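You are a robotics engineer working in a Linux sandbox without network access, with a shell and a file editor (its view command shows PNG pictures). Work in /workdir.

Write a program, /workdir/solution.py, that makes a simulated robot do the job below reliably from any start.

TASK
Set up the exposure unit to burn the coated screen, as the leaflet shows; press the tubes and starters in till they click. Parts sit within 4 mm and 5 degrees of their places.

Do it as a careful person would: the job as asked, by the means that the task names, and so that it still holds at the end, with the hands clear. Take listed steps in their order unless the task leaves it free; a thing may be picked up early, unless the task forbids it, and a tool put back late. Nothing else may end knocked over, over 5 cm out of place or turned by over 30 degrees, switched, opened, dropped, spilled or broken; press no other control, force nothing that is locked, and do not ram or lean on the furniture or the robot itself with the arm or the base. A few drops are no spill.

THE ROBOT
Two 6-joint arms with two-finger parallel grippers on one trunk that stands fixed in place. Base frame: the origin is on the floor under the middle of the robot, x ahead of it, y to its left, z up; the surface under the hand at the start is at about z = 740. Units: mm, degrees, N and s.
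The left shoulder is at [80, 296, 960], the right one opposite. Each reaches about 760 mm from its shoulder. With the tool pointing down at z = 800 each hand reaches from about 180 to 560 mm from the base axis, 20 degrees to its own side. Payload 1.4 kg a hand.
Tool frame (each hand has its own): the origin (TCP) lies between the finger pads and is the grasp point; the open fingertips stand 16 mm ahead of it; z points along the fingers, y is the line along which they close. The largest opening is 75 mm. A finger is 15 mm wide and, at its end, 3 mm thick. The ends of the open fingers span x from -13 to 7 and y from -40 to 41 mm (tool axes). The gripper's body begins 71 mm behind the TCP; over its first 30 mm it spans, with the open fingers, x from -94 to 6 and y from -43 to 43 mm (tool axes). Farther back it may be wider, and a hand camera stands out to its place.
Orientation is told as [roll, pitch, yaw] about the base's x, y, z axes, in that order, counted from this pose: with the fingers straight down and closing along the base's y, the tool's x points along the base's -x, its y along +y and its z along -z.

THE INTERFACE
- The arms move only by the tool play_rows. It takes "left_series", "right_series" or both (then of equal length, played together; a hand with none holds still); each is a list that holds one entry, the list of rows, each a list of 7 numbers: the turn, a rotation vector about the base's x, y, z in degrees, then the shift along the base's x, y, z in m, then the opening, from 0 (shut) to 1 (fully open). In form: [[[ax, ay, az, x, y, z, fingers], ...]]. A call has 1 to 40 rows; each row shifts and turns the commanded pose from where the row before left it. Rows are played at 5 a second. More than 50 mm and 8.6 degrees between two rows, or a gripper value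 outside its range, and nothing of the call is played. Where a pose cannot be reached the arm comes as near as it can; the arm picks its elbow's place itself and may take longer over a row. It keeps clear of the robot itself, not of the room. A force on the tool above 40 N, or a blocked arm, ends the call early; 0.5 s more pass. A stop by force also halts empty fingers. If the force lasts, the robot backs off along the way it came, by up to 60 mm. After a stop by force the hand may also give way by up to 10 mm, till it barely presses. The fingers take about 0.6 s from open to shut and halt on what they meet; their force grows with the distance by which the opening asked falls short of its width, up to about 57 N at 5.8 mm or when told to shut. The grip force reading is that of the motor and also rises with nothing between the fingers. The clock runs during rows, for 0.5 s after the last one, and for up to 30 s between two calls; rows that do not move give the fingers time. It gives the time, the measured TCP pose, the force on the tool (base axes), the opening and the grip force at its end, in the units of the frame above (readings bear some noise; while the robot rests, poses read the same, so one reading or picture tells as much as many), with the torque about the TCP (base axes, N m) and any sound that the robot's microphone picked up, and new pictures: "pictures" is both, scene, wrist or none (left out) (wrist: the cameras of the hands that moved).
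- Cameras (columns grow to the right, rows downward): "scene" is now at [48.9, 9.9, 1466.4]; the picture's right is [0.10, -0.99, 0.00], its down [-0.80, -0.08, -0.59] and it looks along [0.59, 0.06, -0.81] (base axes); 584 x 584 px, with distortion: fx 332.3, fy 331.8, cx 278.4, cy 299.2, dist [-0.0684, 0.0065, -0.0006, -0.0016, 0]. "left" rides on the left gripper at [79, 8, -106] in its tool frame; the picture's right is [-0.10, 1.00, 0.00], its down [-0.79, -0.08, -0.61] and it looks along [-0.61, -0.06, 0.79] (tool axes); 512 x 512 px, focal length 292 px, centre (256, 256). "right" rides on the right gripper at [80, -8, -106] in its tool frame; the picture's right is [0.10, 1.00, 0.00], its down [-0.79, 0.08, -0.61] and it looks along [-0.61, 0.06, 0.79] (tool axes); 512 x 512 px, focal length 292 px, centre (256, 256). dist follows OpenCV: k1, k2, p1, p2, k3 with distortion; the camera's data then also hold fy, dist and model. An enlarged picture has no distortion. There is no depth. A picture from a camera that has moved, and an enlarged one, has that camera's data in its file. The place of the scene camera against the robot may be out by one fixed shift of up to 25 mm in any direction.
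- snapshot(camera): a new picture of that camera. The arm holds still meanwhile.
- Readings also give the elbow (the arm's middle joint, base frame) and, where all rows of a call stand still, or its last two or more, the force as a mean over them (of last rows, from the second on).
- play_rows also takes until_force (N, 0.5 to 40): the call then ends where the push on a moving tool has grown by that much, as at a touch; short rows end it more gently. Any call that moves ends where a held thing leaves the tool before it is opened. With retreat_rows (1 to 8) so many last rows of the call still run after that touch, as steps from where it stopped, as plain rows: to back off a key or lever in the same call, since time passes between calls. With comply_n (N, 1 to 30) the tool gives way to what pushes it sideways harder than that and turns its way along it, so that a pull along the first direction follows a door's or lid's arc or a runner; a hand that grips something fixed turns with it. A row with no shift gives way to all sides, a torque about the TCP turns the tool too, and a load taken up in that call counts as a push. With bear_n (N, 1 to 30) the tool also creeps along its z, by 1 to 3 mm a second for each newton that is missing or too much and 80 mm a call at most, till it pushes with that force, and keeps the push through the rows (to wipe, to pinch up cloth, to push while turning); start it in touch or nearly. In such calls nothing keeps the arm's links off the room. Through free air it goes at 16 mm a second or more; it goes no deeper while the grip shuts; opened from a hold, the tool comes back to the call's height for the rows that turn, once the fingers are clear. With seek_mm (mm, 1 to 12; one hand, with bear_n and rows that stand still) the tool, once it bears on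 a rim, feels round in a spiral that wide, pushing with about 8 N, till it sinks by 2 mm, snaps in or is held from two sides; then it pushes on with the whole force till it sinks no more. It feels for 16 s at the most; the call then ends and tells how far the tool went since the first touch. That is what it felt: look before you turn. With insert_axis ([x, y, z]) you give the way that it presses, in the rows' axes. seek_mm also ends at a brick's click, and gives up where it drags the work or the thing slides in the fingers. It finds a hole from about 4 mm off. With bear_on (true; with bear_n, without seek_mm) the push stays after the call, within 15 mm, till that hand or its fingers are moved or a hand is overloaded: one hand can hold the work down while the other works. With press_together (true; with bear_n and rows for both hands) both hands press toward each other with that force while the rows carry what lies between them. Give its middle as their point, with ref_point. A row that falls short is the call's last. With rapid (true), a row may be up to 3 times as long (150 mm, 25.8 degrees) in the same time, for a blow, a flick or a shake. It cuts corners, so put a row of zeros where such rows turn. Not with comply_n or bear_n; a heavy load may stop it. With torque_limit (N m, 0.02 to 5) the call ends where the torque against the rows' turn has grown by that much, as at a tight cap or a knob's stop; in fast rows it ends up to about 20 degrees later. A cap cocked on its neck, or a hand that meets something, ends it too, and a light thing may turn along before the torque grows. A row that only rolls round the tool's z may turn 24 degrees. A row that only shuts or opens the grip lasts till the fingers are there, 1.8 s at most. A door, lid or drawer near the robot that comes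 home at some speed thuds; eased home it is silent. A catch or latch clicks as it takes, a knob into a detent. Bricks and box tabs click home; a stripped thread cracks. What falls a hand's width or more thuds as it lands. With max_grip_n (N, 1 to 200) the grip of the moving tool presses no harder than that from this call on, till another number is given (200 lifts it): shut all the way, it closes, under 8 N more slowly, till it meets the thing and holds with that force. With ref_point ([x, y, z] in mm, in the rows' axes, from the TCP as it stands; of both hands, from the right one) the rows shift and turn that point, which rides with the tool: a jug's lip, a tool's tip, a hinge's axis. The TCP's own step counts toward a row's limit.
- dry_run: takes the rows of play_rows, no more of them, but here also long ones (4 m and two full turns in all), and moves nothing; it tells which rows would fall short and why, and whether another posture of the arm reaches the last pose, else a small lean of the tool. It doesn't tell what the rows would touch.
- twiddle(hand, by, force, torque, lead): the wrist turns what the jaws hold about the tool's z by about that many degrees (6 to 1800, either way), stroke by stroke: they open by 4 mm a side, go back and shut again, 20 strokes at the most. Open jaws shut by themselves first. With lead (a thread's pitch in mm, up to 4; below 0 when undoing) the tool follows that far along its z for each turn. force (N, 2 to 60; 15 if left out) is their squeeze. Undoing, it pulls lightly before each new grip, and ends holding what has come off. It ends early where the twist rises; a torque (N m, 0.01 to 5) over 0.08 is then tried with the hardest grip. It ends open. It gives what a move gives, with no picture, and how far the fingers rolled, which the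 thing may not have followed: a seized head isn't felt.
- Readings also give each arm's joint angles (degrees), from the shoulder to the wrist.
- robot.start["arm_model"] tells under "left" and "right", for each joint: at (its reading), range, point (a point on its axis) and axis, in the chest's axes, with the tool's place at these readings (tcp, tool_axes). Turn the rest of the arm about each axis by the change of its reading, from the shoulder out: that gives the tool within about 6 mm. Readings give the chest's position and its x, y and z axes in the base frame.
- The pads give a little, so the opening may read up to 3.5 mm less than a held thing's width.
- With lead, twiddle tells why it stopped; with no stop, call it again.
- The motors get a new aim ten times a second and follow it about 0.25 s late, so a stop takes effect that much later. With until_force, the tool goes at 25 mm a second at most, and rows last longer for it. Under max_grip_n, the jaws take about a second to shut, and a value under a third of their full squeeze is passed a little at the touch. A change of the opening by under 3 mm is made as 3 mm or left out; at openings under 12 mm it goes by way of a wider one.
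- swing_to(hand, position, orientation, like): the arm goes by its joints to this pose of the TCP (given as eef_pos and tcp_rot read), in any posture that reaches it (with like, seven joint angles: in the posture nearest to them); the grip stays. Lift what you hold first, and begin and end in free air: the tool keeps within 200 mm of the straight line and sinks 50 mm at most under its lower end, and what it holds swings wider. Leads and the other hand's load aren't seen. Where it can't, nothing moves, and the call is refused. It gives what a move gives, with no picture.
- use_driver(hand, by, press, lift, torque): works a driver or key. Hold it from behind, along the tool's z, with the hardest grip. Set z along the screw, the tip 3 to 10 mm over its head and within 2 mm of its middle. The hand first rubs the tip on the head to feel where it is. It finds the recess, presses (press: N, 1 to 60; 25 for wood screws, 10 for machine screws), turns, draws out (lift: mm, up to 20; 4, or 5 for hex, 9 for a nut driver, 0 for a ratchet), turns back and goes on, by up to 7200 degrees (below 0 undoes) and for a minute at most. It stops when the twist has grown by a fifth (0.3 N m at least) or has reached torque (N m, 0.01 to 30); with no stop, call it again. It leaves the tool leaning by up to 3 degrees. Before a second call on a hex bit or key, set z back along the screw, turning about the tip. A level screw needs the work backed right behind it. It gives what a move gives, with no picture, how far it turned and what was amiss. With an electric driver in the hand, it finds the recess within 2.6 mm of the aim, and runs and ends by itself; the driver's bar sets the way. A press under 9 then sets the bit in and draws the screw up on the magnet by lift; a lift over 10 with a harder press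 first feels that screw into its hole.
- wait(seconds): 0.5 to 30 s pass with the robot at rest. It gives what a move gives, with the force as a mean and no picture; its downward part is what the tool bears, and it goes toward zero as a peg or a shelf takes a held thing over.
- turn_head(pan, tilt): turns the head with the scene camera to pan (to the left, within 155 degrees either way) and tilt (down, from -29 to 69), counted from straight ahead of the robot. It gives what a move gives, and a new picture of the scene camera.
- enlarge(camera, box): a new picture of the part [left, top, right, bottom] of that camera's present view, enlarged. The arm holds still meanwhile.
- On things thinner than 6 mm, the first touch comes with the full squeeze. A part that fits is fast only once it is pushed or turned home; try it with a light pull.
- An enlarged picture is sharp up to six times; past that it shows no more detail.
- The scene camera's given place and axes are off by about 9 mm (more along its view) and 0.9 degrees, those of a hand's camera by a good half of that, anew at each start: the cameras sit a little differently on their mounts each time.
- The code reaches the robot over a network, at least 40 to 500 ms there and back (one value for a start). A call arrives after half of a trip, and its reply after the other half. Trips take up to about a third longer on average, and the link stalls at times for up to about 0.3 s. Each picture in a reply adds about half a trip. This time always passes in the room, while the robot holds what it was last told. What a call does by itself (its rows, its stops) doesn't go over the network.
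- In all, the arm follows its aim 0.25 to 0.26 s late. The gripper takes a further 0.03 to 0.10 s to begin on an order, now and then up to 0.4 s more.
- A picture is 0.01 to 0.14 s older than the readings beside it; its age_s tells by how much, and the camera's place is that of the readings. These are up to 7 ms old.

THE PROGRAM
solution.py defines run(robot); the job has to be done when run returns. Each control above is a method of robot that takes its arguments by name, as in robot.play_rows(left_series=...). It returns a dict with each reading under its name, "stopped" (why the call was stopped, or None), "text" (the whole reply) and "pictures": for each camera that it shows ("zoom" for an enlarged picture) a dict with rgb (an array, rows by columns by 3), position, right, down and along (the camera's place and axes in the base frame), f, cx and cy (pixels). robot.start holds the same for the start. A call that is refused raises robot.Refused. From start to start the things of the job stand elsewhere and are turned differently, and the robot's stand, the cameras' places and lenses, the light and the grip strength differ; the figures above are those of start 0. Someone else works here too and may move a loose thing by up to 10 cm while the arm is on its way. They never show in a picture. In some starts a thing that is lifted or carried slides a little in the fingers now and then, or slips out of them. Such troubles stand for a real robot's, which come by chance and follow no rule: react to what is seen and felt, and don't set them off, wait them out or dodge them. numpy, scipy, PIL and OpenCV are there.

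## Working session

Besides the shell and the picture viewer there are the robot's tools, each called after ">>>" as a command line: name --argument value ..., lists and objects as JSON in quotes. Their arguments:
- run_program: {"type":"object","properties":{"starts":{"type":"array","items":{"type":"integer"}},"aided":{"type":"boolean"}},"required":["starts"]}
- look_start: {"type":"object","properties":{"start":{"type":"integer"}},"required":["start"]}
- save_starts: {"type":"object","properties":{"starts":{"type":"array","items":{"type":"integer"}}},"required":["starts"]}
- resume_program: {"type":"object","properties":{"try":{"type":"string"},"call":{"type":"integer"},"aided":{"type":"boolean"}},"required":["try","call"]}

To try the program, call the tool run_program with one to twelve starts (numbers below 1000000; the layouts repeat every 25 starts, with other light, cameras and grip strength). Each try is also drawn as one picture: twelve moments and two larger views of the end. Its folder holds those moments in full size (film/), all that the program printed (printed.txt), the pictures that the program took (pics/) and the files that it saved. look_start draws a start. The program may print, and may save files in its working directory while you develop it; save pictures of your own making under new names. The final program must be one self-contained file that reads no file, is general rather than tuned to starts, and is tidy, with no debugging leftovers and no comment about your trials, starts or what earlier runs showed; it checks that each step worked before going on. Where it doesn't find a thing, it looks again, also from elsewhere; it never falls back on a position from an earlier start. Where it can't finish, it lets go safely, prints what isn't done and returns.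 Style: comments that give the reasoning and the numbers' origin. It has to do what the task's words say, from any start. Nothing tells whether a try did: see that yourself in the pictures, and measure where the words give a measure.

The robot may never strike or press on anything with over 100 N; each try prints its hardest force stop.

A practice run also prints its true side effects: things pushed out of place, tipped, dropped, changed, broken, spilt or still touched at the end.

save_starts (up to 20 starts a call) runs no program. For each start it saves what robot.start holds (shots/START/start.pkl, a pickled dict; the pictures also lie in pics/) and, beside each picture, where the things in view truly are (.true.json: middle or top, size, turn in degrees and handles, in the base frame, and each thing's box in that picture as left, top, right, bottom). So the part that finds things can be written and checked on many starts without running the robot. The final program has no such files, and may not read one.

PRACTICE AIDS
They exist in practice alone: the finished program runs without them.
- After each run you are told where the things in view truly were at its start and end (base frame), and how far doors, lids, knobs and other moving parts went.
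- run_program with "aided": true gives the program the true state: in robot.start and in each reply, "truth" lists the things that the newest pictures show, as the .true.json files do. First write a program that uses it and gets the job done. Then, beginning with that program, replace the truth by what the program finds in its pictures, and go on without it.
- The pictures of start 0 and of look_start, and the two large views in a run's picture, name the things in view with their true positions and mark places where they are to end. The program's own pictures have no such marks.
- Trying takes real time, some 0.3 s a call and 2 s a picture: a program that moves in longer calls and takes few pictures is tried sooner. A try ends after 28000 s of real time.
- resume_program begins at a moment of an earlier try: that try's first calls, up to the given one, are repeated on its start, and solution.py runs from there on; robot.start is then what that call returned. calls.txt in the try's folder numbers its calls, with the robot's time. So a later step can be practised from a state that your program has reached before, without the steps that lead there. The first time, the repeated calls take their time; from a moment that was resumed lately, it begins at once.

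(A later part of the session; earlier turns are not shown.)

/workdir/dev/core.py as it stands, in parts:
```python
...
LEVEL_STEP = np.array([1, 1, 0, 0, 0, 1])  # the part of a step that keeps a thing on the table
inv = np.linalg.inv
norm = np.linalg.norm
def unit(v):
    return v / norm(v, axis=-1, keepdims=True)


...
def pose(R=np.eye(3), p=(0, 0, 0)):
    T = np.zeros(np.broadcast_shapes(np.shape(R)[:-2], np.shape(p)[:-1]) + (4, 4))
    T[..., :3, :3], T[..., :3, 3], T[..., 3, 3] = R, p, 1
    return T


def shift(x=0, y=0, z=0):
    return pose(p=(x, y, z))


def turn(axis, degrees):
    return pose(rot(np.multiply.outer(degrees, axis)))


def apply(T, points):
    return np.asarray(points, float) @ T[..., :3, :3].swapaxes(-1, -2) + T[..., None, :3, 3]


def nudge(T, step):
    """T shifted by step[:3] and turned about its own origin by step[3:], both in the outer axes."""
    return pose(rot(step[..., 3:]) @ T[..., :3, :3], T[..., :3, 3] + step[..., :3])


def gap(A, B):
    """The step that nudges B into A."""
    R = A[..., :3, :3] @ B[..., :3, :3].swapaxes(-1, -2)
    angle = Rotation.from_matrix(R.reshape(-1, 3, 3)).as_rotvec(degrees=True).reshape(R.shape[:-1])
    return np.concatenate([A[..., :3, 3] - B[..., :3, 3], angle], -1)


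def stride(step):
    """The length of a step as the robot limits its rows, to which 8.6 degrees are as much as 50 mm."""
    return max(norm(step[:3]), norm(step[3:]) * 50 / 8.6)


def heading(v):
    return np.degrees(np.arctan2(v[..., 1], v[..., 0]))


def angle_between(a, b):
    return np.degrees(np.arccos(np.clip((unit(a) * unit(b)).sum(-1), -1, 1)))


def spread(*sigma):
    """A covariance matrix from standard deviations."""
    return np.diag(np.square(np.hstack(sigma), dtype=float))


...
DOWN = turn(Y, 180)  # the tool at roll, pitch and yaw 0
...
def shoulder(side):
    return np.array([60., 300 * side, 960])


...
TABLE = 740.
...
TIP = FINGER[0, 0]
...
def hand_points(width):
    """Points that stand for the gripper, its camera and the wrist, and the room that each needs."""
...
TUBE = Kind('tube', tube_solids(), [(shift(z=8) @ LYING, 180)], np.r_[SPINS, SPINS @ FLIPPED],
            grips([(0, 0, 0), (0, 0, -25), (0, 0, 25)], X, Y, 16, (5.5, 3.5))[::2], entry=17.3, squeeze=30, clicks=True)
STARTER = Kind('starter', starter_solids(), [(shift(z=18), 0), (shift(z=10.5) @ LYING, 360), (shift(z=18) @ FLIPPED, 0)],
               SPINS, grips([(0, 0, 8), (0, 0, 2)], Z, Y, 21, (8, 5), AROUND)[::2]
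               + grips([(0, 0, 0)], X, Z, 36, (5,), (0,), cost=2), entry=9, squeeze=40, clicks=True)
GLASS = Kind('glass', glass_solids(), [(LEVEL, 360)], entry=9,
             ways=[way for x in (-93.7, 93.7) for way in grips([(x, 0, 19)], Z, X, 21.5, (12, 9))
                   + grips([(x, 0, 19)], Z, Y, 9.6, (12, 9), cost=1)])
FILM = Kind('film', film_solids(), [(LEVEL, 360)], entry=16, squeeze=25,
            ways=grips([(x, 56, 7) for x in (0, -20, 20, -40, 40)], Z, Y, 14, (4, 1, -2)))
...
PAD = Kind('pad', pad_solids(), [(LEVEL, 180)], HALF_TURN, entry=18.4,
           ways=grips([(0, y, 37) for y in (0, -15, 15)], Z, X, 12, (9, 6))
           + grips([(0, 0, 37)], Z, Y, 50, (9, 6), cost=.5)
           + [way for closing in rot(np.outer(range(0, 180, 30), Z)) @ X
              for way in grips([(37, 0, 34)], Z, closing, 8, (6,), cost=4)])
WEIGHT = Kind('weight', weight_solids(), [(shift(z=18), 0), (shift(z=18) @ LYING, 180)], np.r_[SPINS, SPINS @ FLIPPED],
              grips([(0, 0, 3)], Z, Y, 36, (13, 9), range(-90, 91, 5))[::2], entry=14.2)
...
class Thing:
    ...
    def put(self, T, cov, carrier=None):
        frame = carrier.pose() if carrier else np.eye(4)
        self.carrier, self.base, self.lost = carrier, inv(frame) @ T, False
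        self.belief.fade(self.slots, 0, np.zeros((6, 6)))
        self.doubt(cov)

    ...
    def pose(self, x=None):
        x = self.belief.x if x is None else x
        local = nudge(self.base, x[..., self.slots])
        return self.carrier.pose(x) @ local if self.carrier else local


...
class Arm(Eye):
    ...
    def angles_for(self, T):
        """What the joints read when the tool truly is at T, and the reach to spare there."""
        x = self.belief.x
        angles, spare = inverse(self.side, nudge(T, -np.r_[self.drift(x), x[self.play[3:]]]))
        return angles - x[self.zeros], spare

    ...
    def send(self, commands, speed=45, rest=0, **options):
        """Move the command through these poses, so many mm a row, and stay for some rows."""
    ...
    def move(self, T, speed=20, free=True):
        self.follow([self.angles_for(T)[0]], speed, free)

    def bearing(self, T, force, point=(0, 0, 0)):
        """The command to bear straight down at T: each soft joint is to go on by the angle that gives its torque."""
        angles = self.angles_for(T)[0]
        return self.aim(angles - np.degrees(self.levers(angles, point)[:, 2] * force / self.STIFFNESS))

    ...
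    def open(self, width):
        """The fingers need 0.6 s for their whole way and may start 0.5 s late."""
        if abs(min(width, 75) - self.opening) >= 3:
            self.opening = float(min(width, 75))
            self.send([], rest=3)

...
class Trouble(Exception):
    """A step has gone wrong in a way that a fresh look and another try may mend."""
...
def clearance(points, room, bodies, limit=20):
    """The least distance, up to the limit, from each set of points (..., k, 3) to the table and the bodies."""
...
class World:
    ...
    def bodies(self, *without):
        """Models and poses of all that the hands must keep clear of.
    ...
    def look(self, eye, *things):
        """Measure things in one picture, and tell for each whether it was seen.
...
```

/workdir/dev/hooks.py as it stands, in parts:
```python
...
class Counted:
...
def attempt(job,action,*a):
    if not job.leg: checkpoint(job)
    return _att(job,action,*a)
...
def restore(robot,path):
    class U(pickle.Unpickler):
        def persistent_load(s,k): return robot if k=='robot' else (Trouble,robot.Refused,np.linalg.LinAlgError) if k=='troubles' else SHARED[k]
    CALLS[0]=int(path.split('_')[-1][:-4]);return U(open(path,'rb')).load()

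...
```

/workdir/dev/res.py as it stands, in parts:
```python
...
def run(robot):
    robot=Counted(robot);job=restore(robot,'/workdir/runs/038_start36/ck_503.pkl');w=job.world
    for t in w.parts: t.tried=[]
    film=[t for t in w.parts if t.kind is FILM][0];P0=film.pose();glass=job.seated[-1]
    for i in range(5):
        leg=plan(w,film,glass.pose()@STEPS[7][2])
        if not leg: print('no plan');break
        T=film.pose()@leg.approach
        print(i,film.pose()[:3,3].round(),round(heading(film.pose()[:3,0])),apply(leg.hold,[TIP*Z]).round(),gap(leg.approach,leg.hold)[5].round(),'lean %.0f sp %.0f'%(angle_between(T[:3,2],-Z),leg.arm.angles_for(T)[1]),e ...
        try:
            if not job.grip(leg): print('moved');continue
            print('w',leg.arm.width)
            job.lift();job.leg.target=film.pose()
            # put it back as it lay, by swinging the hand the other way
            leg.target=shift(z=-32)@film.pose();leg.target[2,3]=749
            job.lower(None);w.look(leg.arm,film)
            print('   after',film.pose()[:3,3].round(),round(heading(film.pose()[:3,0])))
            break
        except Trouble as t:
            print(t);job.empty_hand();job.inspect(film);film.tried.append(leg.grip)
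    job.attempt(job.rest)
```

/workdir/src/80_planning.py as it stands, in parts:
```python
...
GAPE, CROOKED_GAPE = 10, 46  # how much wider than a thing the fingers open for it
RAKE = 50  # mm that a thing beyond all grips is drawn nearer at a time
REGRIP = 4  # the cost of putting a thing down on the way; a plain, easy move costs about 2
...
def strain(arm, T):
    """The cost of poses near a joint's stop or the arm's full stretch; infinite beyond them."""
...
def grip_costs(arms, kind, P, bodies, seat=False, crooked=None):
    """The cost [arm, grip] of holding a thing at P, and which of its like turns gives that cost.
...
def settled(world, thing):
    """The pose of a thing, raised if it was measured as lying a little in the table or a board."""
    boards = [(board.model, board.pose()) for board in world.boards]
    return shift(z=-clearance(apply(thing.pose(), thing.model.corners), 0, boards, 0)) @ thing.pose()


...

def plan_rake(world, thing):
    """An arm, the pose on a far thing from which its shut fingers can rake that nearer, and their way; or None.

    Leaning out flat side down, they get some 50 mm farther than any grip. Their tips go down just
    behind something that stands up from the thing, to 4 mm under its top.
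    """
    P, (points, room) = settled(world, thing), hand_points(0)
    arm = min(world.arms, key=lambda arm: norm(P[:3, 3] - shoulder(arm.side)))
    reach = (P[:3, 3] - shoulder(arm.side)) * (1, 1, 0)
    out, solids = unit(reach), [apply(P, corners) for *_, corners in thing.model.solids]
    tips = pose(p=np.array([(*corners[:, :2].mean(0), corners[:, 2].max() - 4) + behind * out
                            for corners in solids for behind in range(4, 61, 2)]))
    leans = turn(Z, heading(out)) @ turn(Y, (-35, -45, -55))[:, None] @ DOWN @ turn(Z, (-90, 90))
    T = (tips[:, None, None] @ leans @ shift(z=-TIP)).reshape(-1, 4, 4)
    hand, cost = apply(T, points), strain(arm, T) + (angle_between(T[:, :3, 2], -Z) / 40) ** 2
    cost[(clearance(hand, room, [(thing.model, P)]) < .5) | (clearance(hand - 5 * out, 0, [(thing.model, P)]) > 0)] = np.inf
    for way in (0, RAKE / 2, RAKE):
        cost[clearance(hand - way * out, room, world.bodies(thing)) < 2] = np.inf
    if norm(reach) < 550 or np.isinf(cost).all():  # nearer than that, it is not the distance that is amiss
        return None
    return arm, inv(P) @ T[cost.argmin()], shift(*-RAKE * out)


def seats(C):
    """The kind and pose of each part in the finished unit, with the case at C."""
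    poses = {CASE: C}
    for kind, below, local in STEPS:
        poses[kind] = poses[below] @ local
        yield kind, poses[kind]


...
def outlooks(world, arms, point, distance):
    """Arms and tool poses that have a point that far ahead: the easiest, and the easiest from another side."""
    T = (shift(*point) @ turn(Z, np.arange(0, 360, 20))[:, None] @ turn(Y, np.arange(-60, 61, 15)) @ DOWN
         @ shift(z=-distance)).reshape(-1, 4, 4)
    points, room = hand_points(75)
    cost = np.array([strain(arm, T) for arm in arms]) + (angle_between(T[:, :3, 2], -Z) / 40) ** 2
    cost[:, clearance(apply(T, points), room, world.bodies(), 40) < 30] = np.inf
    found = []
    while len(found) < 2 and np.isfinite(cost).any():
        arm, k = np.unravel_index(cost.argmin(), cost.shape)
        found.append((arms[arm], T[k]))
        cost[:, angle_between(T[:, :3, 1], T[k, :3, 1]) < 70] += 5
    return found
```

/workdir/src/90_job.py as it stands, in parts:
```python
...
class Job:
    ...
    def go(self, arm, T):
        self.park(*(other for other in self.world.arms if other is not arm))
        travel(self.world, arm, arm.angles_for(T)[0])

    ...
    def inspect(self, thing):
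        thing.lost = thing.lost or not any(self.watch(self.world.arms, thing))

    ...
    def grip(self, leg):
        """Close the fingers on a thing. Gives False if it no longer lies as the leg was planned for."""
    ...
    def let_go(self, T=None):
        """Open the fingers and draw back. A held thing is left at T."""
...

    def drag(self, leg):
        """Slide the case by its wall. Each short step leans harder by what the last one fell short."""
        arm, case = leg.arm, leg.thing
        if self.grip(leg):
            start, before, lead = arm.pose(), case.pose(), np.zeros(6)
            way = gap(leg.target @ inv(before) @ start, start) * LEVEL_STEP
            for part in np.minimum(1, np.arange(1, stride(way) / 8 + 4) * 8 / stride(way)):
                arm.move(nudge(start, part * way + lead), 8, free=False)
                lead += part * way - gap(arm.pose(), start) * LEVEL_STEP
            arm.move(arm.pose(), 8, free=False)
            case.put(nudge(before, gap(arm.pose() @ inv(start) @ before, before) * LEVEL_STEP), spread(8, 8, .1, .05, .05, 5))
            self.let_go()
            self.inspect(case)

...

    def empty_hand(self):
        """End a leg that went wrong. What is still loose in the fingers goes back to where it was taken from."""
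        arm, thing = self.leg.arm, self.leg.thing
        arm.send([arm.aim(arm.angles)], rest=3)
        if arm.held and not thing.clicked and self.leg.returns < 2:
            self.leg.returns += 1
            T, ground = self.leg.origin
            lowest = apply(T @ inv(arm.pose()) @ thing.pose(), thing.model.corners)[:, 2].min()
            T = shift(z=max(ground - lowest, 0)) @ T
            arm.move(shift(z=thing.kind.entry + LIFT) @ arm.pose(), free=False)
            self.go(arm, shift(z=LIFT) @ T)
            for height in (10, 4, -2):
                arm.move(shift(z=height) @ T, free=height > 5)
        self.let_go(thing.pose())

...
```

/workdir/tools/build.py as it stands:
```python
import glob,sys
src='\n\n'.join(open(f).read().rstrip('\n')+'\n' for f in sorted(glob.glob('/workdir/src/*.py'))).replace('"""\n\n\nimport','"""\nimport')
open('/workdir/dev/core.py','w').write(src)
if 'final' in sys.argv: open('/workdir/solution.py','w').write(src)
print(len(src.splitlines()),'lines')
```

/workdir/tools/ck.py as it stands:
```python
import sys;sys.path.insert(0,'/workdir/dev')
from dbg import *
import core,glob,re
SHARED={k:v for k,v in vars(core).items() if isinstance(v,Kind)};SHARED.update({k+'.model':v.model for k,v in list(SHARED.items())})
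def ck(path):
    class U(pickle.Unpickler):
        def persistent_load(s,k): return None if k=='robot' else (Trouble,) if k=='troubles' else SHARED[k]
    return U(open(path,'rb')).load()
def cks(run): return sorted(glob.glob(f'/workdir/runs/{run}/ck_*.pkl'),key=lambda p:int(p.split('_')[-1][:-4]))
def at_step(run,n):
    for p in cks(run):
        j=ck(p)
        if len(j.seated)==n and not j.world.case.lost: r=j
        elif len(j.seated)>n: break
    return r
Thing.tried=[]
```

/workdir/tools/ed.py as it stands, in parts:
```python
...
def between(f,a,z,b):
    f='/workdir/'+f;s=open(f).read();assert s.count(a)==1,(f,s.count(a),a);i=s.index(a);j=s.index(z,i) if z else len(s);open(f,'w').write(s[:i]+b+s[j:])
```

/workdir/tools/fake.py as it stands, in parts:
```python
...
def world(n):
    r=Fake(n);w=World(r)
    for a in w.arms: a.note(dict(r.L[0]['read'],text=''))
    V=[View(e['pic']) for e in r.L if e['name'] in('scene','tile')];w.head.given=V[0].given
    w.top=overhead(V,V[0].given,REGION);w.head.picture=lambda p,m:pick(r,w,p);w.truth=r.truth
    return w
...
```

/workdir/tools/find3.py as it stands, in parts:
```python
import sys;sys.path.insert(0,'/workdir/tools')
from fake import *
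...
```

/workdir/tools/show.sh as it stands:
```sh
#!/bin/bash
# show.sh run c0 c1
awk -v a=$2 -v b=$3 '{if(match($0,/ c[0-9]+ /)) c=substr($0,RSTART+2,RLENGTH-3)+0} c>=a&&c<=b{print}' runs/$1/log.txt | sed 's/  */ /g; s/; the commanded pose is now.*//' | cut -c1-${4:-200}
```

```bash
cd /workdir && cat > /tmp/e.py <<'EOF'
import sys;sys.path.insert(0,"/workdir/tools");from ed import *
between('src/80_planning.py','def plan_rake(world, thing):','def seats(C):','''def plan_rake(world, thing):
    """An arm, a pose on a far thing in which its shut fingers can bear on that, and their way to draw it nearer; or None.

    Leaning out flat side down, they get some 60 mm farther than any grip. They need a spot from
    which they do not drop as they slide back: on a level top, or better behind something higher.
    """
    P, points = shift(z=50) @ settled(world, thing), hand_points(0)  # raised, to tell a touch on it from one on the table
    arm = min(world.arms, key=lambda arm: norm(P[:3, 3] - shoulder(arm.side)))
    reach = (P[:3, 3] - shoulder(arm.side)) * (1, 1, 0)
    out, axis = unit(reach), P[:3, 2] * (1, 1, 0) * thing.kind.round
    if abs(axis @ out) > .6:  # along its axis a round thing does not roll out from under the fingers
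        out = unit(axis * (axis @ out))
    tips = pose(p=P[:3, 3] + 60 * Z + np.outer(np.arange(-thing.model.radius, thing.model.radius, 2), out))
    leans = turn(Z, heading(out) + np.array([-20, 0, 20]))[:, None] @ turn(Y, (-25, -35, -45, -55, -62))
    T = tips[:, None] @ (leans.reshape(-1, 1, 4, 4) @ DOWN @ turn(Z, (-90, 90)) @ shift(z=-TIP)).reshape(-1, 4, 4)
    for _ in range(20):
        T[..., 2, 3] -= clearance(apply(T, points[0]), 0, [(thing.model, P)])
    T, height = shift(z=-50) @ T[4:-2], apply(T, [TIP * Z])[..., 0, 2] - 50
    nearer, here, farther = height[:-6], height[4:-2], height[6:]  # by 8 and 4 mm
    cost = strain(arm, T) + (angle_between(T[..., :3, 2], -Z) / 40) ** 2 + (nearer < here + 2)
    cost[(nearer < here - 1) | (farther < TABLE - 20)] = np.inf
    for way in (0, RAKE / 2, RAKE):
        cost[clearance(apply(T, points[0]) - way * out, points[1], world.bodies(thing)) < -.5] = np.inf
    if norm(reach) < 550 or np.isinf(cost).all():  # nearer than that, it is not the distance that is amiss
        return None
    return arm, inv(thing.pose()) @ T.reshape(-1, 4, 4)[cost.argmin()], np.r_[-RAKE * out, 0, 0, 0]


''')
sub('src/80_planning.py','RAKE = 50','RAKE = 40')
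between('src/90_job.py','    def drag(self, leg):','    def empty_hand(self):','''    def slide(self, arm, way, force=0):
        """Slide something, bearing on it with that force. Each short step leans harder by what the last one fell short."""
        start, lead = arm.pose(), np.zeros(6)
        for part in np.minimum(1, np.arange(stride(way) / 8 + 4) * 8 / stride(way)):
            arm.send([arm.bearing(nudge(start, part * way + lead), force)], 8)
            lead += part * way - gap(arm.pose(), start) * LEVEL_STEP
        arm.move(arm.pose(), 8, free=False)

    def drag(self, leg):
        """Move the case by its wall."""
        arm, case = leg.arm, leg.thing
        if self.grip(leg):
            start, before = arm.pose(), case.pose()
            self.slide(arm, gap(leg.target @ inv(before) @ start, start) * LEVEL_STEP)
            case.put(nudge(before, gap(arm.pose() @ inv(start) @ before, before) * LEVEL_STEP), spread(8, 8, .1, .05, .05, 5))
            self.let_go()
            self.inspect(case)

    def rake(self, thing):
        """Draw a thing nearer that no grip can bring to its place."""
        found = plan_rake(self.world, thing)
        if not found:
            raise Trouble(f'the {thing.kind.name} cannot be brought to its place')
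        arm, touch, way = found
        arm.open(0)
        self.go(arm, shift(z=40) @ thing.pose() @ touch)
        for heights in ((20,), (12, 5, 0)):
            if not self.world.look(arm, thing)[0]:
                self.inspect(thing)
                raise Trouble(f'the {thing.kind.name} is not where it was')
            for height in heights:
                arm.move(shift(z=height) @ thing.pose() @ touch, free=height > 0)
        self.slide(arm, way, 3)
        arm.move(shift(z=40) @ arm.pose())
        thing.put(nudge(thing.pose(), way), spread(10, 10, 1, 1, 1, 12))
        self.inspect(thing)

''')
EOF
python /tmp/e.py && python tools/build.py && cat > /tmp/t.py <<'EOF'
import sys;sys.path.insert(0,'/workdir/tools')
from ck import *
def fix(w):
    for a in w.arms: a.parked=np.array([20.*a.side,-15,-20,-10,0,0])
def show(w,th):
    t0=time.time();r=plan_rake(w,th)
    if not r: print(th.kind.name,None);return
    a,touch,way=r;T=th.pose()@touch
    print(th.kind.name,th.pose()[:3,3].round(),'tip',apply(touch,[TIP*Z])[0].round(1),'lean %.0f sp %.0f'%(angle_between(T[:3,2],-Z),a.angles_for(T)[1]),a.angles_for(T)[0].round(),way[:2].round(),'%.1fs'%(time.time()-t0))
j=ck('/workdir/runs/048_start22/ck_347.pkl');w=j.world
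for k in (STARTER,PAD,FILM,GLASS): show(w,[t for t in w.parts if t.kind is k and t not in j.seated][0])
# coverage on a free table
rng=np.random.default_rng(0)
for k in (STARTER,TUBE,WEIGHT,FILM,PAD,GLASS):
    th=[t for t in w.parts if t.kind is k][-1];th.carrier=None;w2=copy.copy(w);w2.parts=[th];w2.leaflet=copy.copy(w.leaflet);w2.leaflet.lost=True
    o=[]
    for r in (680,700,720,740,760,780,800):
        s=''
        for yaw in (0,30,60,90,150,180,270):
            rest=k.rests[1 if k is STARTER else 0][0]
            th.put(shift(60+r,-300,TABLE)@turn(Z,yaw)@rest,np.eye(6))
            g=grip_costs(w.arms,k,th.pose(),w2.bodies(th))[0].min()
            s+='G' if g<30 else 'r' if plan_rake(w2,th) else '.'
        o.append('%d %s'%(r,s))
    print(k.name,*o,sep=' | ',flush=True)
EOF
python /tmp/t.py
```

```text
1962 lines
starter [707. -48. 751.] tip [-12.6   0.   -7.5] lean 55 sp 47 [ 16.  73. -28. -99.   5. -84.] [-40.  -1.] 0.6s
pad [ 660. -335.  748.] tip [-28.7   0.1  36.5] lean 25 sp 62 [ -8.  56. -20. -60.   3. -83.] [-40.   2.] 1.4s
film [ 643. -177.  749.] tip [-9.7 44.2 11.1] lean 25 sp 85 [  7.  54. -10. -68.   3. -83.] [-39.  -8.] 1.7s
glass [628. 513. 749.] tip [-67.9 -52.2  10.8] lean 25 sp 91 [ 13.  52.  -8. -66.  11. -62.] [-37. -14.] 3.8s
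starter | 680 rrrrrGr | 700 rrrrrrr | 720 rrrrrrr | 740 rrrrrrr | 760 ....... | 780 ....... | 800 .......
tube | 680 GGrrGGr | 700 GrrrrGr | 720 rrrrrrr | 740 rrrrrrr | 760 rr..rr. | 780 rr..rr. | 800 r....r.
weight | 680 GGGGGGG | 700 rrrrrrr | 720 rrrrrrr | 740 rrrrrrr | 760 ....... | 780 ....... | 800 .......
film | 680 GGrrGGr | 700 GGrrGGr | 720 GGrrGGr | 740 rrrrrrr | 760 rrrrrrr | 780 rrrrrrr | 800 ..rr...
pad | 680 GGGGGGG | 700 GGGGGGG | 720 GrrGrGG | 740 rrrrrrr | 760 rrrrrrr | 780 rrr.rr. | 800 .r..r..
glass | 680 GGGrGGr | 700 GGGrGGr | 720 GGrrGGr | 740 GrrrrGr | 760 GrrrrGr | 780 rrrrrrr | 800 rrrrrrr
```

```bash
cd /workdir && cat > solution.py <<'EOF'
import sys;sys.path.insert(0,'/workdir/dev')
import hooks,core
from hooks import *
def run(robot):
    robot=Counted(robot);job=restore(robot,'/workdir/runs/048_start22/ck_347.pkl');w=job.world
    job.attempt(job.advance);print('seated',len(job.seated))
    for k in (PAD,FILM,GLASS):
        th=[t for t in w.parts if t.kind is k][0];P=th.pose()
        try: job.rake(th)
        except Trouble as t: print(t)
        print(k.name,gap(th.pose(),P).round(1))
    job.attempt(job.rest)
EOF
```

```text
(no output)
```

>>> resume_program --try "048_start22" --call 347

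```text
start 22: the program ran to its end; ended at 1100 s after 223 calls; force stops 0; side effects: none; picture: runs/049_start22/film.png
truly, at the start (base frame, mm): exposure case middle [471.0, 84.0, 772.0], turned 151.0 degrees; glass plate middle [629.0, 513.0, 764.0], turned -17.0 degrees; film positive middle [642.0, -174.0, 755.0], turned 89.0 degrees; coated screen middle [398.0, 544.0, 759.0], turned 102.0 degrees; pressure pad middle [659.0, -331.0, 772.0], turned 177.0 degrees; steel weight middle [450.0, 296.0, 767.0], turned -99.0 degrees; steel weight middle [354.0, 321.0, 767.0], turned -171.0 degrees; lamp tube middle [383.0, -171.0, 761.0], turned -91.0 degrees; lamp starter middle [312.0, -482.0, 750.0], turned -117.0 degrees; lamp tube middle [478.0, -228.0, 761.0], turned -95.0 degrees; lamp starter middle [411.0, -276.0, 759.0], turned -46.0 degrees; lamp tube middle [489.0, -350.0, 757.0], turned -177.0 degrees; lamp starter middle [605.0, -32.0, 750.0], turned -117.0 degrees; lamp board middle [522.0, -237.0, 750.0], turned -91.0 degrees; folded teal t-shirt middle [555.0, -629.0, 792.0], turned -90.0 degrees; glass board middle [510.0, 440.0, 744.0], turned -92.0 degrees
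truly, at the end (base frame, mm): exposure case middle [471.0, 84.0, 772.0], turned 151.0 degrees; glass plate middle [594.0, 497.0, 764.0], turned -18.0 degrees; film positive middle [595.0, -189.0, 755.0], turned 76.0 degrees; coated screen middle [398.0, 544.0, 759.0], turned 102.0 degrees; pressure pad middle [618.0, -327.0, 772.0], turned 177.0 degrees; steel weight middle [450.0, 296.0, 767.0], turned -99.0 degrees; steel weight middle [354.0, 320.0, 767.0], turned -171.0 degrees; lamp tube middle [514.0, 111.0, 768.0], turned -29.0 degrees; lamp starter middle [403.0, 122.0, 770.0], turned 119.0 degrees; lamp tube middle [492.0, 72.0, 768.0], turned 151.0 degrees; lamp starter middle [425.0, 161.0, 770.0], turned -69.0 degrees; lamp tube middle [470.0, 33.0, 768.0], turned 151.0 degrees; lamp starter middle [381.0, 82.0, 770.0], turned 96.0 degrees
seated 6
pad [-41.4   6.3   0.    0.    0.    0.1]
film [-47.2 -13.3   0.1  -0.1   0.1 -13.1]
glass [-35.9 -14.1   0.2   0.   -0.1  -0.5]
```

```bash
cd /workdir && grep -E "^(>>|!!)|look.*starter" runs/049_start22/log.txt | grep -v -E "let_go|lift|feel" | head -42 | cut -c1-150; tools/show.sh 049_start22 347 368 130 | grep -v miss | head -30
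```

```text
>> advance 0 c347 12:47:19
>> overviews c347 12:47:19
>> rake starter c347 12:47:19
  look1 right starter True sc [0.87] n 221 innov [ 0.7 -0.   0.5 -0.2  1.2 -1.8] moved [ 0.5  0.1  0.2 -0.   0.6 -0.9]
  look2 right starter True sc [0.86] n 221 innov [-0.5  1.5 -0.1 -0.2 -0.1 -0.5] moved [-0.   0.5 -0.1 -0.  -0.  -0.2]
>> slide right . 3 c355 12:47:29
>> inspect starter c366 12:47:40
>> advance 0 c366 12:47:40
>> overviews c366 12:47:40
>> inspect starter c377 12:47:54
  look4 right starter True sc [0.76, 0.76] n 219 innov [ 4.4 -0.1 -6.2  0.  -2.3  1.5] moved [ 4.1 -0.3 -6.   0.1 -2.2  1.3]
>> rake starter c380 12:48:00
  look5 right starter True sc [0.87] n 222 innov [ 0.5  0.3  0.8 -0.   1.5 -2. ] moved [ 0.4  0.2  0.3 -0.   0.6 -1. ]
  look6 right starter True sc [0.86] n 221 innov [-0.4  1.6  0.1  0.  -0.1 -0.6] moved [ 0.   0.5 -0.  -0.  -0.  -0.2]
>> slide right . 3 c388 12:48:10
>> inspect starter c399 12:48:20
>> advance 0 c399 12:48:20
>> overviews c399 12:48:20
>> inspect starter c410 12:48:34
  look8 right starter True sc [0.74, 0.74] n 225 innov [ 4.4  0.3 -6.2  0.1 -2.4  0.9] moved [ 4.1  0.  -6.   0.1 -2.4  0.8]
>> rake starter c413 12:48:41
  look9 right starter True sc [0.87] n 222 innov [ 0.6 -0.4  0.9 -0.   1.5 -2. ] moved [ 0.4 -0.2  0.4 -0.   0.7 -1. ]
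  look10 right starter True sc [0.85] n 225 innov [-0.7  1.9 -0.1  0.   0.2 -0.7] moved [-0.   0.6 -0.1 -0.   0.1 -0.2]
>> slide right . 3 c421 12:48:53
>> inspect starter c432 12:49:05
>> advance 0 c432 12:49:05
>> overviews c432 12:49:05
>> inspect starter c443 12:49:19
  look12 right starter True sc [0.83] n 218 innov [ 5.6  0.5 -6.5  0.5  0.8  0. ] moved [ 5.   0.2 -6.1  0.5  0.8  0. ]
>> carry Leg(right 11.3 last=False lean 50) case c446 12:49:26
>> grip Leg(right 11.3 last=False lean 50) c446 12:49:26
  look13 right starter True sc [0.84] n 234 innov [-0.4  0.   0.6  0.1 -0.3  0.2] moved [-0.2 -0.1  0.3  0.1 -0.2  0. ]
  look14 right starter True sc [0.8, 0.8] n 221 innov [ 0.4 -1.2 -0.1 -0.2  0.4 -4.1] moved [ 0.2 -0.5 -0.  -0.1  0.1 -0. ]
>> lower None c457 12:49:40
  look15 right starter True sc [0.79, 0.8] n 222 innov [6.1 4.3 1.4 0.5 0.6 1.3] moved [3.4 2.  1.1 0.3 0.6 0. ]
>> advance 0 c467 12:50:00
>> overviews c467 12:50:00
>> carry Leg(left 0.9 last=True lean 0) case c467 12:50:00
>> grip Leg(left 0.9 last=True lean 0) c467 12:50:00
  look16 left starter True sc [0.78, 0.78] n 230 innov [ 1.   1.3 -0.7 -0.5 -0.3  0.3] moved [ 0.3  0.5 -0.4 -0.3 -0.1  0. ]
  look17 left starter True sc [0.71, 0.72] n 232 innov [ 1.   1.3  0.4 -0.1 -0.2  3.4] moved [ 0.2  0.3 -0.   0.  -0.1 -0. ]
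  look18 left starter True sc [0.74, 0.75] n 176 innov [ 0.3 -2.1 -0.9 -0.2 -0.5  0.1] moved [ 0.5 -1.9 -0.5 -0.2 -0.4 -0. ]
>> advance 0 c347 12:47:19
>> overviews c347 12:47:19
<< overviews .
>> rake starter c347 12:47:19
 r c348 t704 at [671.9 -82.3 807.1] lag [ 0.9 0.2 -4.6] [-0. 0.9 -0.7 -0.1 0.1 -0.1] sp11 F [-2. -0. 0.] w 0.0
 r c349 t709 at [691.9 -50.5 806.5] lag [-0.2 -1.3 -7.3] [-0.1 0.8 -0.1 -0.4 0. -0.2] sp47 F [-1. -1. 0.] w 0.0
 look1 right starter True sc [0.87] n 221 innov [ 0.7 -0. 0.5 -0.2 1.2 -1.8] moved [ 0.5 0.1 0.2 -0. 0.6 -0.9]
 r c351 t711 at [690.1 -54.2 784.2] lag [ 0.8 0.6 -4.9] [ 0. 1. -1. 0.2 0.1 -0.2] sp48 F [-8. -2. 3.] w 0.0
 look2 right starter True sc [0.86] n 221 innov [-0.5 1.5 -0.1 -0.2 -0.1 -0.5] moved [-0. 0.5 -0.1 -0. -0. -0.2]
 r c353 t712 at [689.6 -50.9 775.7] lag [ 2.3 0.8 -2.4] [ 0. 0.9 -1.2 0.2 -0. -0.3] sp46 F [-4. -2. 2.] w 0.0
 r c354 t714 at [692.7 -50.2 774.2] lag [ 0.9 0.2 -5.4] [ 0. 0.9 -0.4 -0.7 -0.2 -0.4] sp44 F [-2. -1. 1.] w 0.0
 r c355 t715 at [692.8 -49.9 767.7] lag [-0.6 -0.7 -6.9] [-0.1 0.9 -0.2 -0.5 0.1 -0.3] sp44 F [ 8. 2. -2.] w 0.0
>> slide right . 3 c355 12:47:29
 r c356 t717 at [691.9 -50.8 763.5] lag [-15.2 -5.8 -34.3] [ 0. 2.1 0.2 3. -0.5 0.2] sp45 F [-1. -1. 4.] w 0.0
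 r c357 t718 at [689.2 -50.7 764.3] lag [-19.4 -5.3 -34.7] [ 0.1 1.4 0.5 4.5 -0.1 0.6] sp50 F [ 7. 1. -0.] w 0.0
 r c358 t720 at [666.4 -53.8 747.7] lag [ -8.6 -1.8 -17.4] [ 0.1 1.2 -0.3 1.9 0.1 0.5] sp63 F [ 2. 0. -2.] w 0.0
 r c359 t721 at [665.6 -52.9 744.9] lag [ -5.4 0.2 -14.8] [ 0.1 1.5 -0.6 0.7 0.2 0.6] sp60 F [-5. -3. 3.] w 0.0
 r c360 t722 at [665.2 -52.4 745.2] lag [ -9.8 1.6 -14.9] [ 0.4 0.8 0.1 1.7 -0. 0.2] sp63 F [4. 0. 0.] w 0.0
 r c361 t723 at [655.6 -50.3 745.2] lag [-12.4 0.8 -14.3] [0.3 0.3 0.7 2.1 0.5 0.3] sp72 F [4. 0. 0.] w 0.0
 r c362 t724 at [652. -50.8 745. ] lag [-11.4 0.5 -13.9] [0.2 0.4 0.4 2.2 0.8 0.5] sp76 F [ 4. 2. -0.] w 0.0
 r c363 t726 at [652. -50.9 744.6] lag [-10.5 0.4 -13.5] [0.1 0.6 0. 2.3 1. 0.7] sp75 F [2. 0. 1.] w 0.0
 r c364 t727 at [651.9 -50.9 744.6] lag [ -9.4 0.3 -13.5] [ 0. 0.8 -0.4 2.6 1.1 0.4] sp75 F [-1. -1. 1.] w 0.0
 r c365 t728 at [653.5 -49.4 746.2] lag [-0.7 -1.3 -6.7] [-0.1 0.8 -0.4 0.3 -0.1 -0.2] sp75 F [ 1. -0. 2.] w 0.0
<< slide None
 r c366 t730 at [654.9 -50.1 780.4] lag [-0.5 0.9 0.9] [ 0.1 -0.2 -0. 0.3 0. -0.2] sp79 F [ 6. 3. -3.] w 0.0
>> inspect starter c366 12:47:40
<< inspect None
<< rake None
<< advance False
>> advance 0 c366 12:47:40
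```

```bash
cd /workdir && cat > /tmp/e.py <<'EOF'
import sys;sys.path.insert(0,"/workdir/tools");from ed import *
between('src/80_planning.py','    Leaning out flat side down, they get some 60','    P, points = shift(z=50)','''    Leaning out flat side down, they get some 60 mm farther than any grip. Their backs have little
    hold, so they are best set behind something higher, or else well out on a level top.
    """
''')
between('src/80_planning.py','    P, points = shift(z=50)','    arm = min(world.arms','''    P, (points, room) = shift(z=50) @ settled(world, thing), hand_points(0)  # raised, to tell it from the table
''')
between('src/80_planning.py','    tips = pose(p=P[:3, 3] + 60','    if norm(reach) < 550','''    tips = pose(p=P[:3, 3] + 60 * Z + np.outer(np.arange(-thing.model.radius - 24, thing.model.radius + 24, 2), out))
    leans = turn(Z, heading(out) + np.array([-20, 0, 20]))[:, None] @ turn(Y, (-25, -35, -45, -55, -62))
    T = tips[:, None] @ (leans.reshape(-1, 1, 4, 4) @ DOWN @ turn(Z, (-90, 90)) @ shift(z=-TIP)).reshape(-1, 4, 4)
    for _ in range(20):  # down until they touch
        T[..., 2, 3] -= clearance(apply(T, points), 0, [(thing.model, P)])
    heights = sliding_window_view(apply(T, [TIP * Z])[..., 0, 2], 15, 0)  # from 24 mm nearer to 4 mm farther
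    T, rises = shift(z=-50) @ T[12:-2], heights - heights[..., 12:13]
    cost = strain(arm, T) + (angle_between(T[..., :3, 2], -Z) / 40) ** 2
    cost += (rises[..., 8] < 2) * (2 + (rises[..., :12] < -1).sum(-1) / 2)
    cost[(rises[..., 8] < -1) | (heights[..., -1] < TABLE + 30)] = np.inf
    for way in (0, RAKE / 2, RAKE):
        cost[clearance(apply(T, points) - way * out, room, world.bodies(thing)) < -.5] = np.inf
''')
between('src/80_planning.py','    T = (shift(*point) @ turn(Z, np.arange(0, 360, 20))','    cost[:, clearance','''    T = (shift(*point) @ turn(Z, np.arange(0, 360, 20))[:, None] @ turn(Y, np.arange(-60, 61, 15)) @ DOWN
         @ shift(z=-distance)).reshape(-1, 4, 4)
    T, (points, room) = np.r_[T, T @ shift(z=-80)], hand_points(75)
    cost = np.array([strain(arm, T) for arm in arms]) + (angle_between(T[:, :3, 2], -Z) / 40) ** 2
    cost[:, len(T) // 2:] += 12  # from farther back only where the arm does not get near enough
''')
sub('src/90_job.py','''        thing.put(nudge(thing.pose(), way), spread(10, 10, 1, 1, 1, 12))
''','''        thing.put(nudge(thing.pose(), .7 * way), spread(12, 12, 1, 1, 1, 12))
''')
EOF
python /tmp/e.py && python tools/build.py && python /tmp/t.py && cat > solution.py <<'EOF'
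import sys;sys.path.insert(0,'/workdir/dev')
import hooks,core
from hooks import *
def run(robot):
    robot=Counted(robot);job=restore(robot,'/workdir/runs/048_start22/ck_347.pkl');w=job.world
    for k in (STARTER,WEIGHT,PAD,FILM):
        th=[t for t in w.parts if t.kind is k and t not in job.seated][0];P=th.pose()
        try: job.rake(th)
        except Trouble as t: print(t)
        print(k.name,th.lost,gap(th.pose(),P).round(1))
    job.attempt(job.rest)
EOF
```

```text
1964 lines
starter [707. -48. 751.] tip [-9.4  0.  24.6] lean 55 sp 23 [ 21.  80. -42. -90. -15. -99.] [-40.  -1.] 1.1s
pad [ 660. -335.  748.] tip [-28.7   0.1  36.5] lean 25 sp 62 [ -8.  56. -20. -60.   3. -83.] [-40.   2.] 1.6s
film [ 643. -177.  749.] tip [-9.7 44.2 11.1] lean 25 sp 85 [  7.  54. -10. -68.   3. -83.] [-39.  -8.] 2.1s
glass [628. 513. 749.] tip [-67.9 -52.2  10.8] lean 25 sp 91 [ 13.  52.  -8. -66.  11. -62.] [-37. -14.] 4.3s
starter | 680 rrrrrGr | 700 rrrrrrr | 720 rrrrrrr | 740 rrrrrrr | 760 ....... | 780 ....... | 800 .......
tube | 680 GGrrGGr | 700 GrrrrGr | 720 rrrrrrr | 740 rrrrrrr | 760 rr..rr. | 780 rr..rr. | 800 r....r.
weight | 680 GGGGGGG | 700 rrrrrrr | 720 rrrrrrr | 740 rrrrrrr | 760 ....... | 780 ....... | 800 .......
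film | 680 GGrrGGr | 700 GGrrGGr | 720 GGrrGGr | 740 rrrrrrr | 760 rrrrrrr | 780 rrrrrrr | 800 ..rr...
pad | 680 GGGGGGG | 700 GGGGGGG | 720 GrrGrGG | 740 rrrrrrr | 760 rrrrrrr | 780 rrr.rr. | 800 .r..r..
glass | 680 GGGrGGr | 700 GGGrGGr | 720 GGrrGGr | 740 GrrrrGr | 760 GrrrrGr | 780 rrrrrrr | 800 rrrrrrr
```

>>> resume_program --try "048_start22" --call 347

```text
start 22: the program ran to its end; ended at 822 s after 67 calls; force stops 0; side effects: none; picture: runs/050_start22/film.png
truly, at the start (base frame, mm): exposure case middle [471.0, 84.0, 772.0], turned 151.0 degrees; glass plate middle [629.0, 513.0, 764.0], turned -17.0 degrees; film positive middle [642.0, -174.0, 755.0], turned 89.0 degrees; coated screen middle [398.0, 544.0, 759.0], turned 102.0 degrees; pressure pad middle [659.0, -331.0, 772.0], turned 177.0 degrees; steel weight middle [450.0, 296.0, 767.0], turned -99.0 degrees; steel weight middle [354.0, 321.0, 767.0], turned -171.0 degrees; lamp tube middle [383.0, -171.0, 761.0], turned -91.0 degrees; lamp starter middle [312.0, -482.0, 750.0], turned -117.0 degrees; lamp tube middle [478.0, -228.0, 761.0], turned -95.0 degrees; lamp starter middle [411.0, -276.0, 759.0], turned -46.0 degrees; lamp tube middle [489.0, -350.0, 757.0], turned -177.0 degrees; lamp starter middle [605.0, -32.0, 750.0], turned -117.0 degrees; lamp board middle [522.0, -237.0, 750.0], turned -91.0 degrees; folded teal t-shirt middle [555.0, -629.0, 792.0], turned -90.0 degrees; glass board middle [510.0, 440.0, 744.0], turned -92.0 degrees
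truly, at the end (base frame, mm): exposure case middle [471.0, 84.0, 772.0], turned 151.0 degrees; glass plate middle [629.0, 513.0, 764.0], turned -17.0 degrees; film positive middle [594.0, -181.0, 755.0], turned 87.0 degrees; coated screen middle [398.0, 544.0, 759.0], turned 102.0 degrees; pressure pad middle [620.0, -327.0, 772.0], turned 176.0 degrees; steel weight middle [450.0, 296.0, 767.0], turned -99.0 degrees; steel weight middle [354.0, 321.0, 767.0], turned -171.0 degrees; lamp tube middle [514.0, 111.0, 768.0], turned -29.0 degrees; lamp starter middle [403.0, 122.0, 770.0], turned 119.0 degrees; lamp tube middle [492.0, 72.0, 768.0], turned 151.0 degrees; lamp starter middle [425.0, 161.0, 770.0], turned -69.0 degrees; lamp tube middle [469.0, 33.0, 768.0], turned 151.0 degrees; lamp starter middle [673.0, -50.0, 750.0], turned -90.0 degrees
starter False [-34.   -4.8  -0.1  -0.    0.8   0.6]
the weight cannot be brought to its place
weight False [0. 0. 0. 0. 0. 0.]
pad False [-39.    5.7   0.    0.    0.   -0.3]
film False [-48.9  -5.2   0.2  -0.    0.1  -1.9]
```

```bash
cd /workdir && python tools/lint.py; python tools/build.py final; cp -r src /tmp/src_051
```

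```text
unused local rest failures
material wood
1964 lines
```

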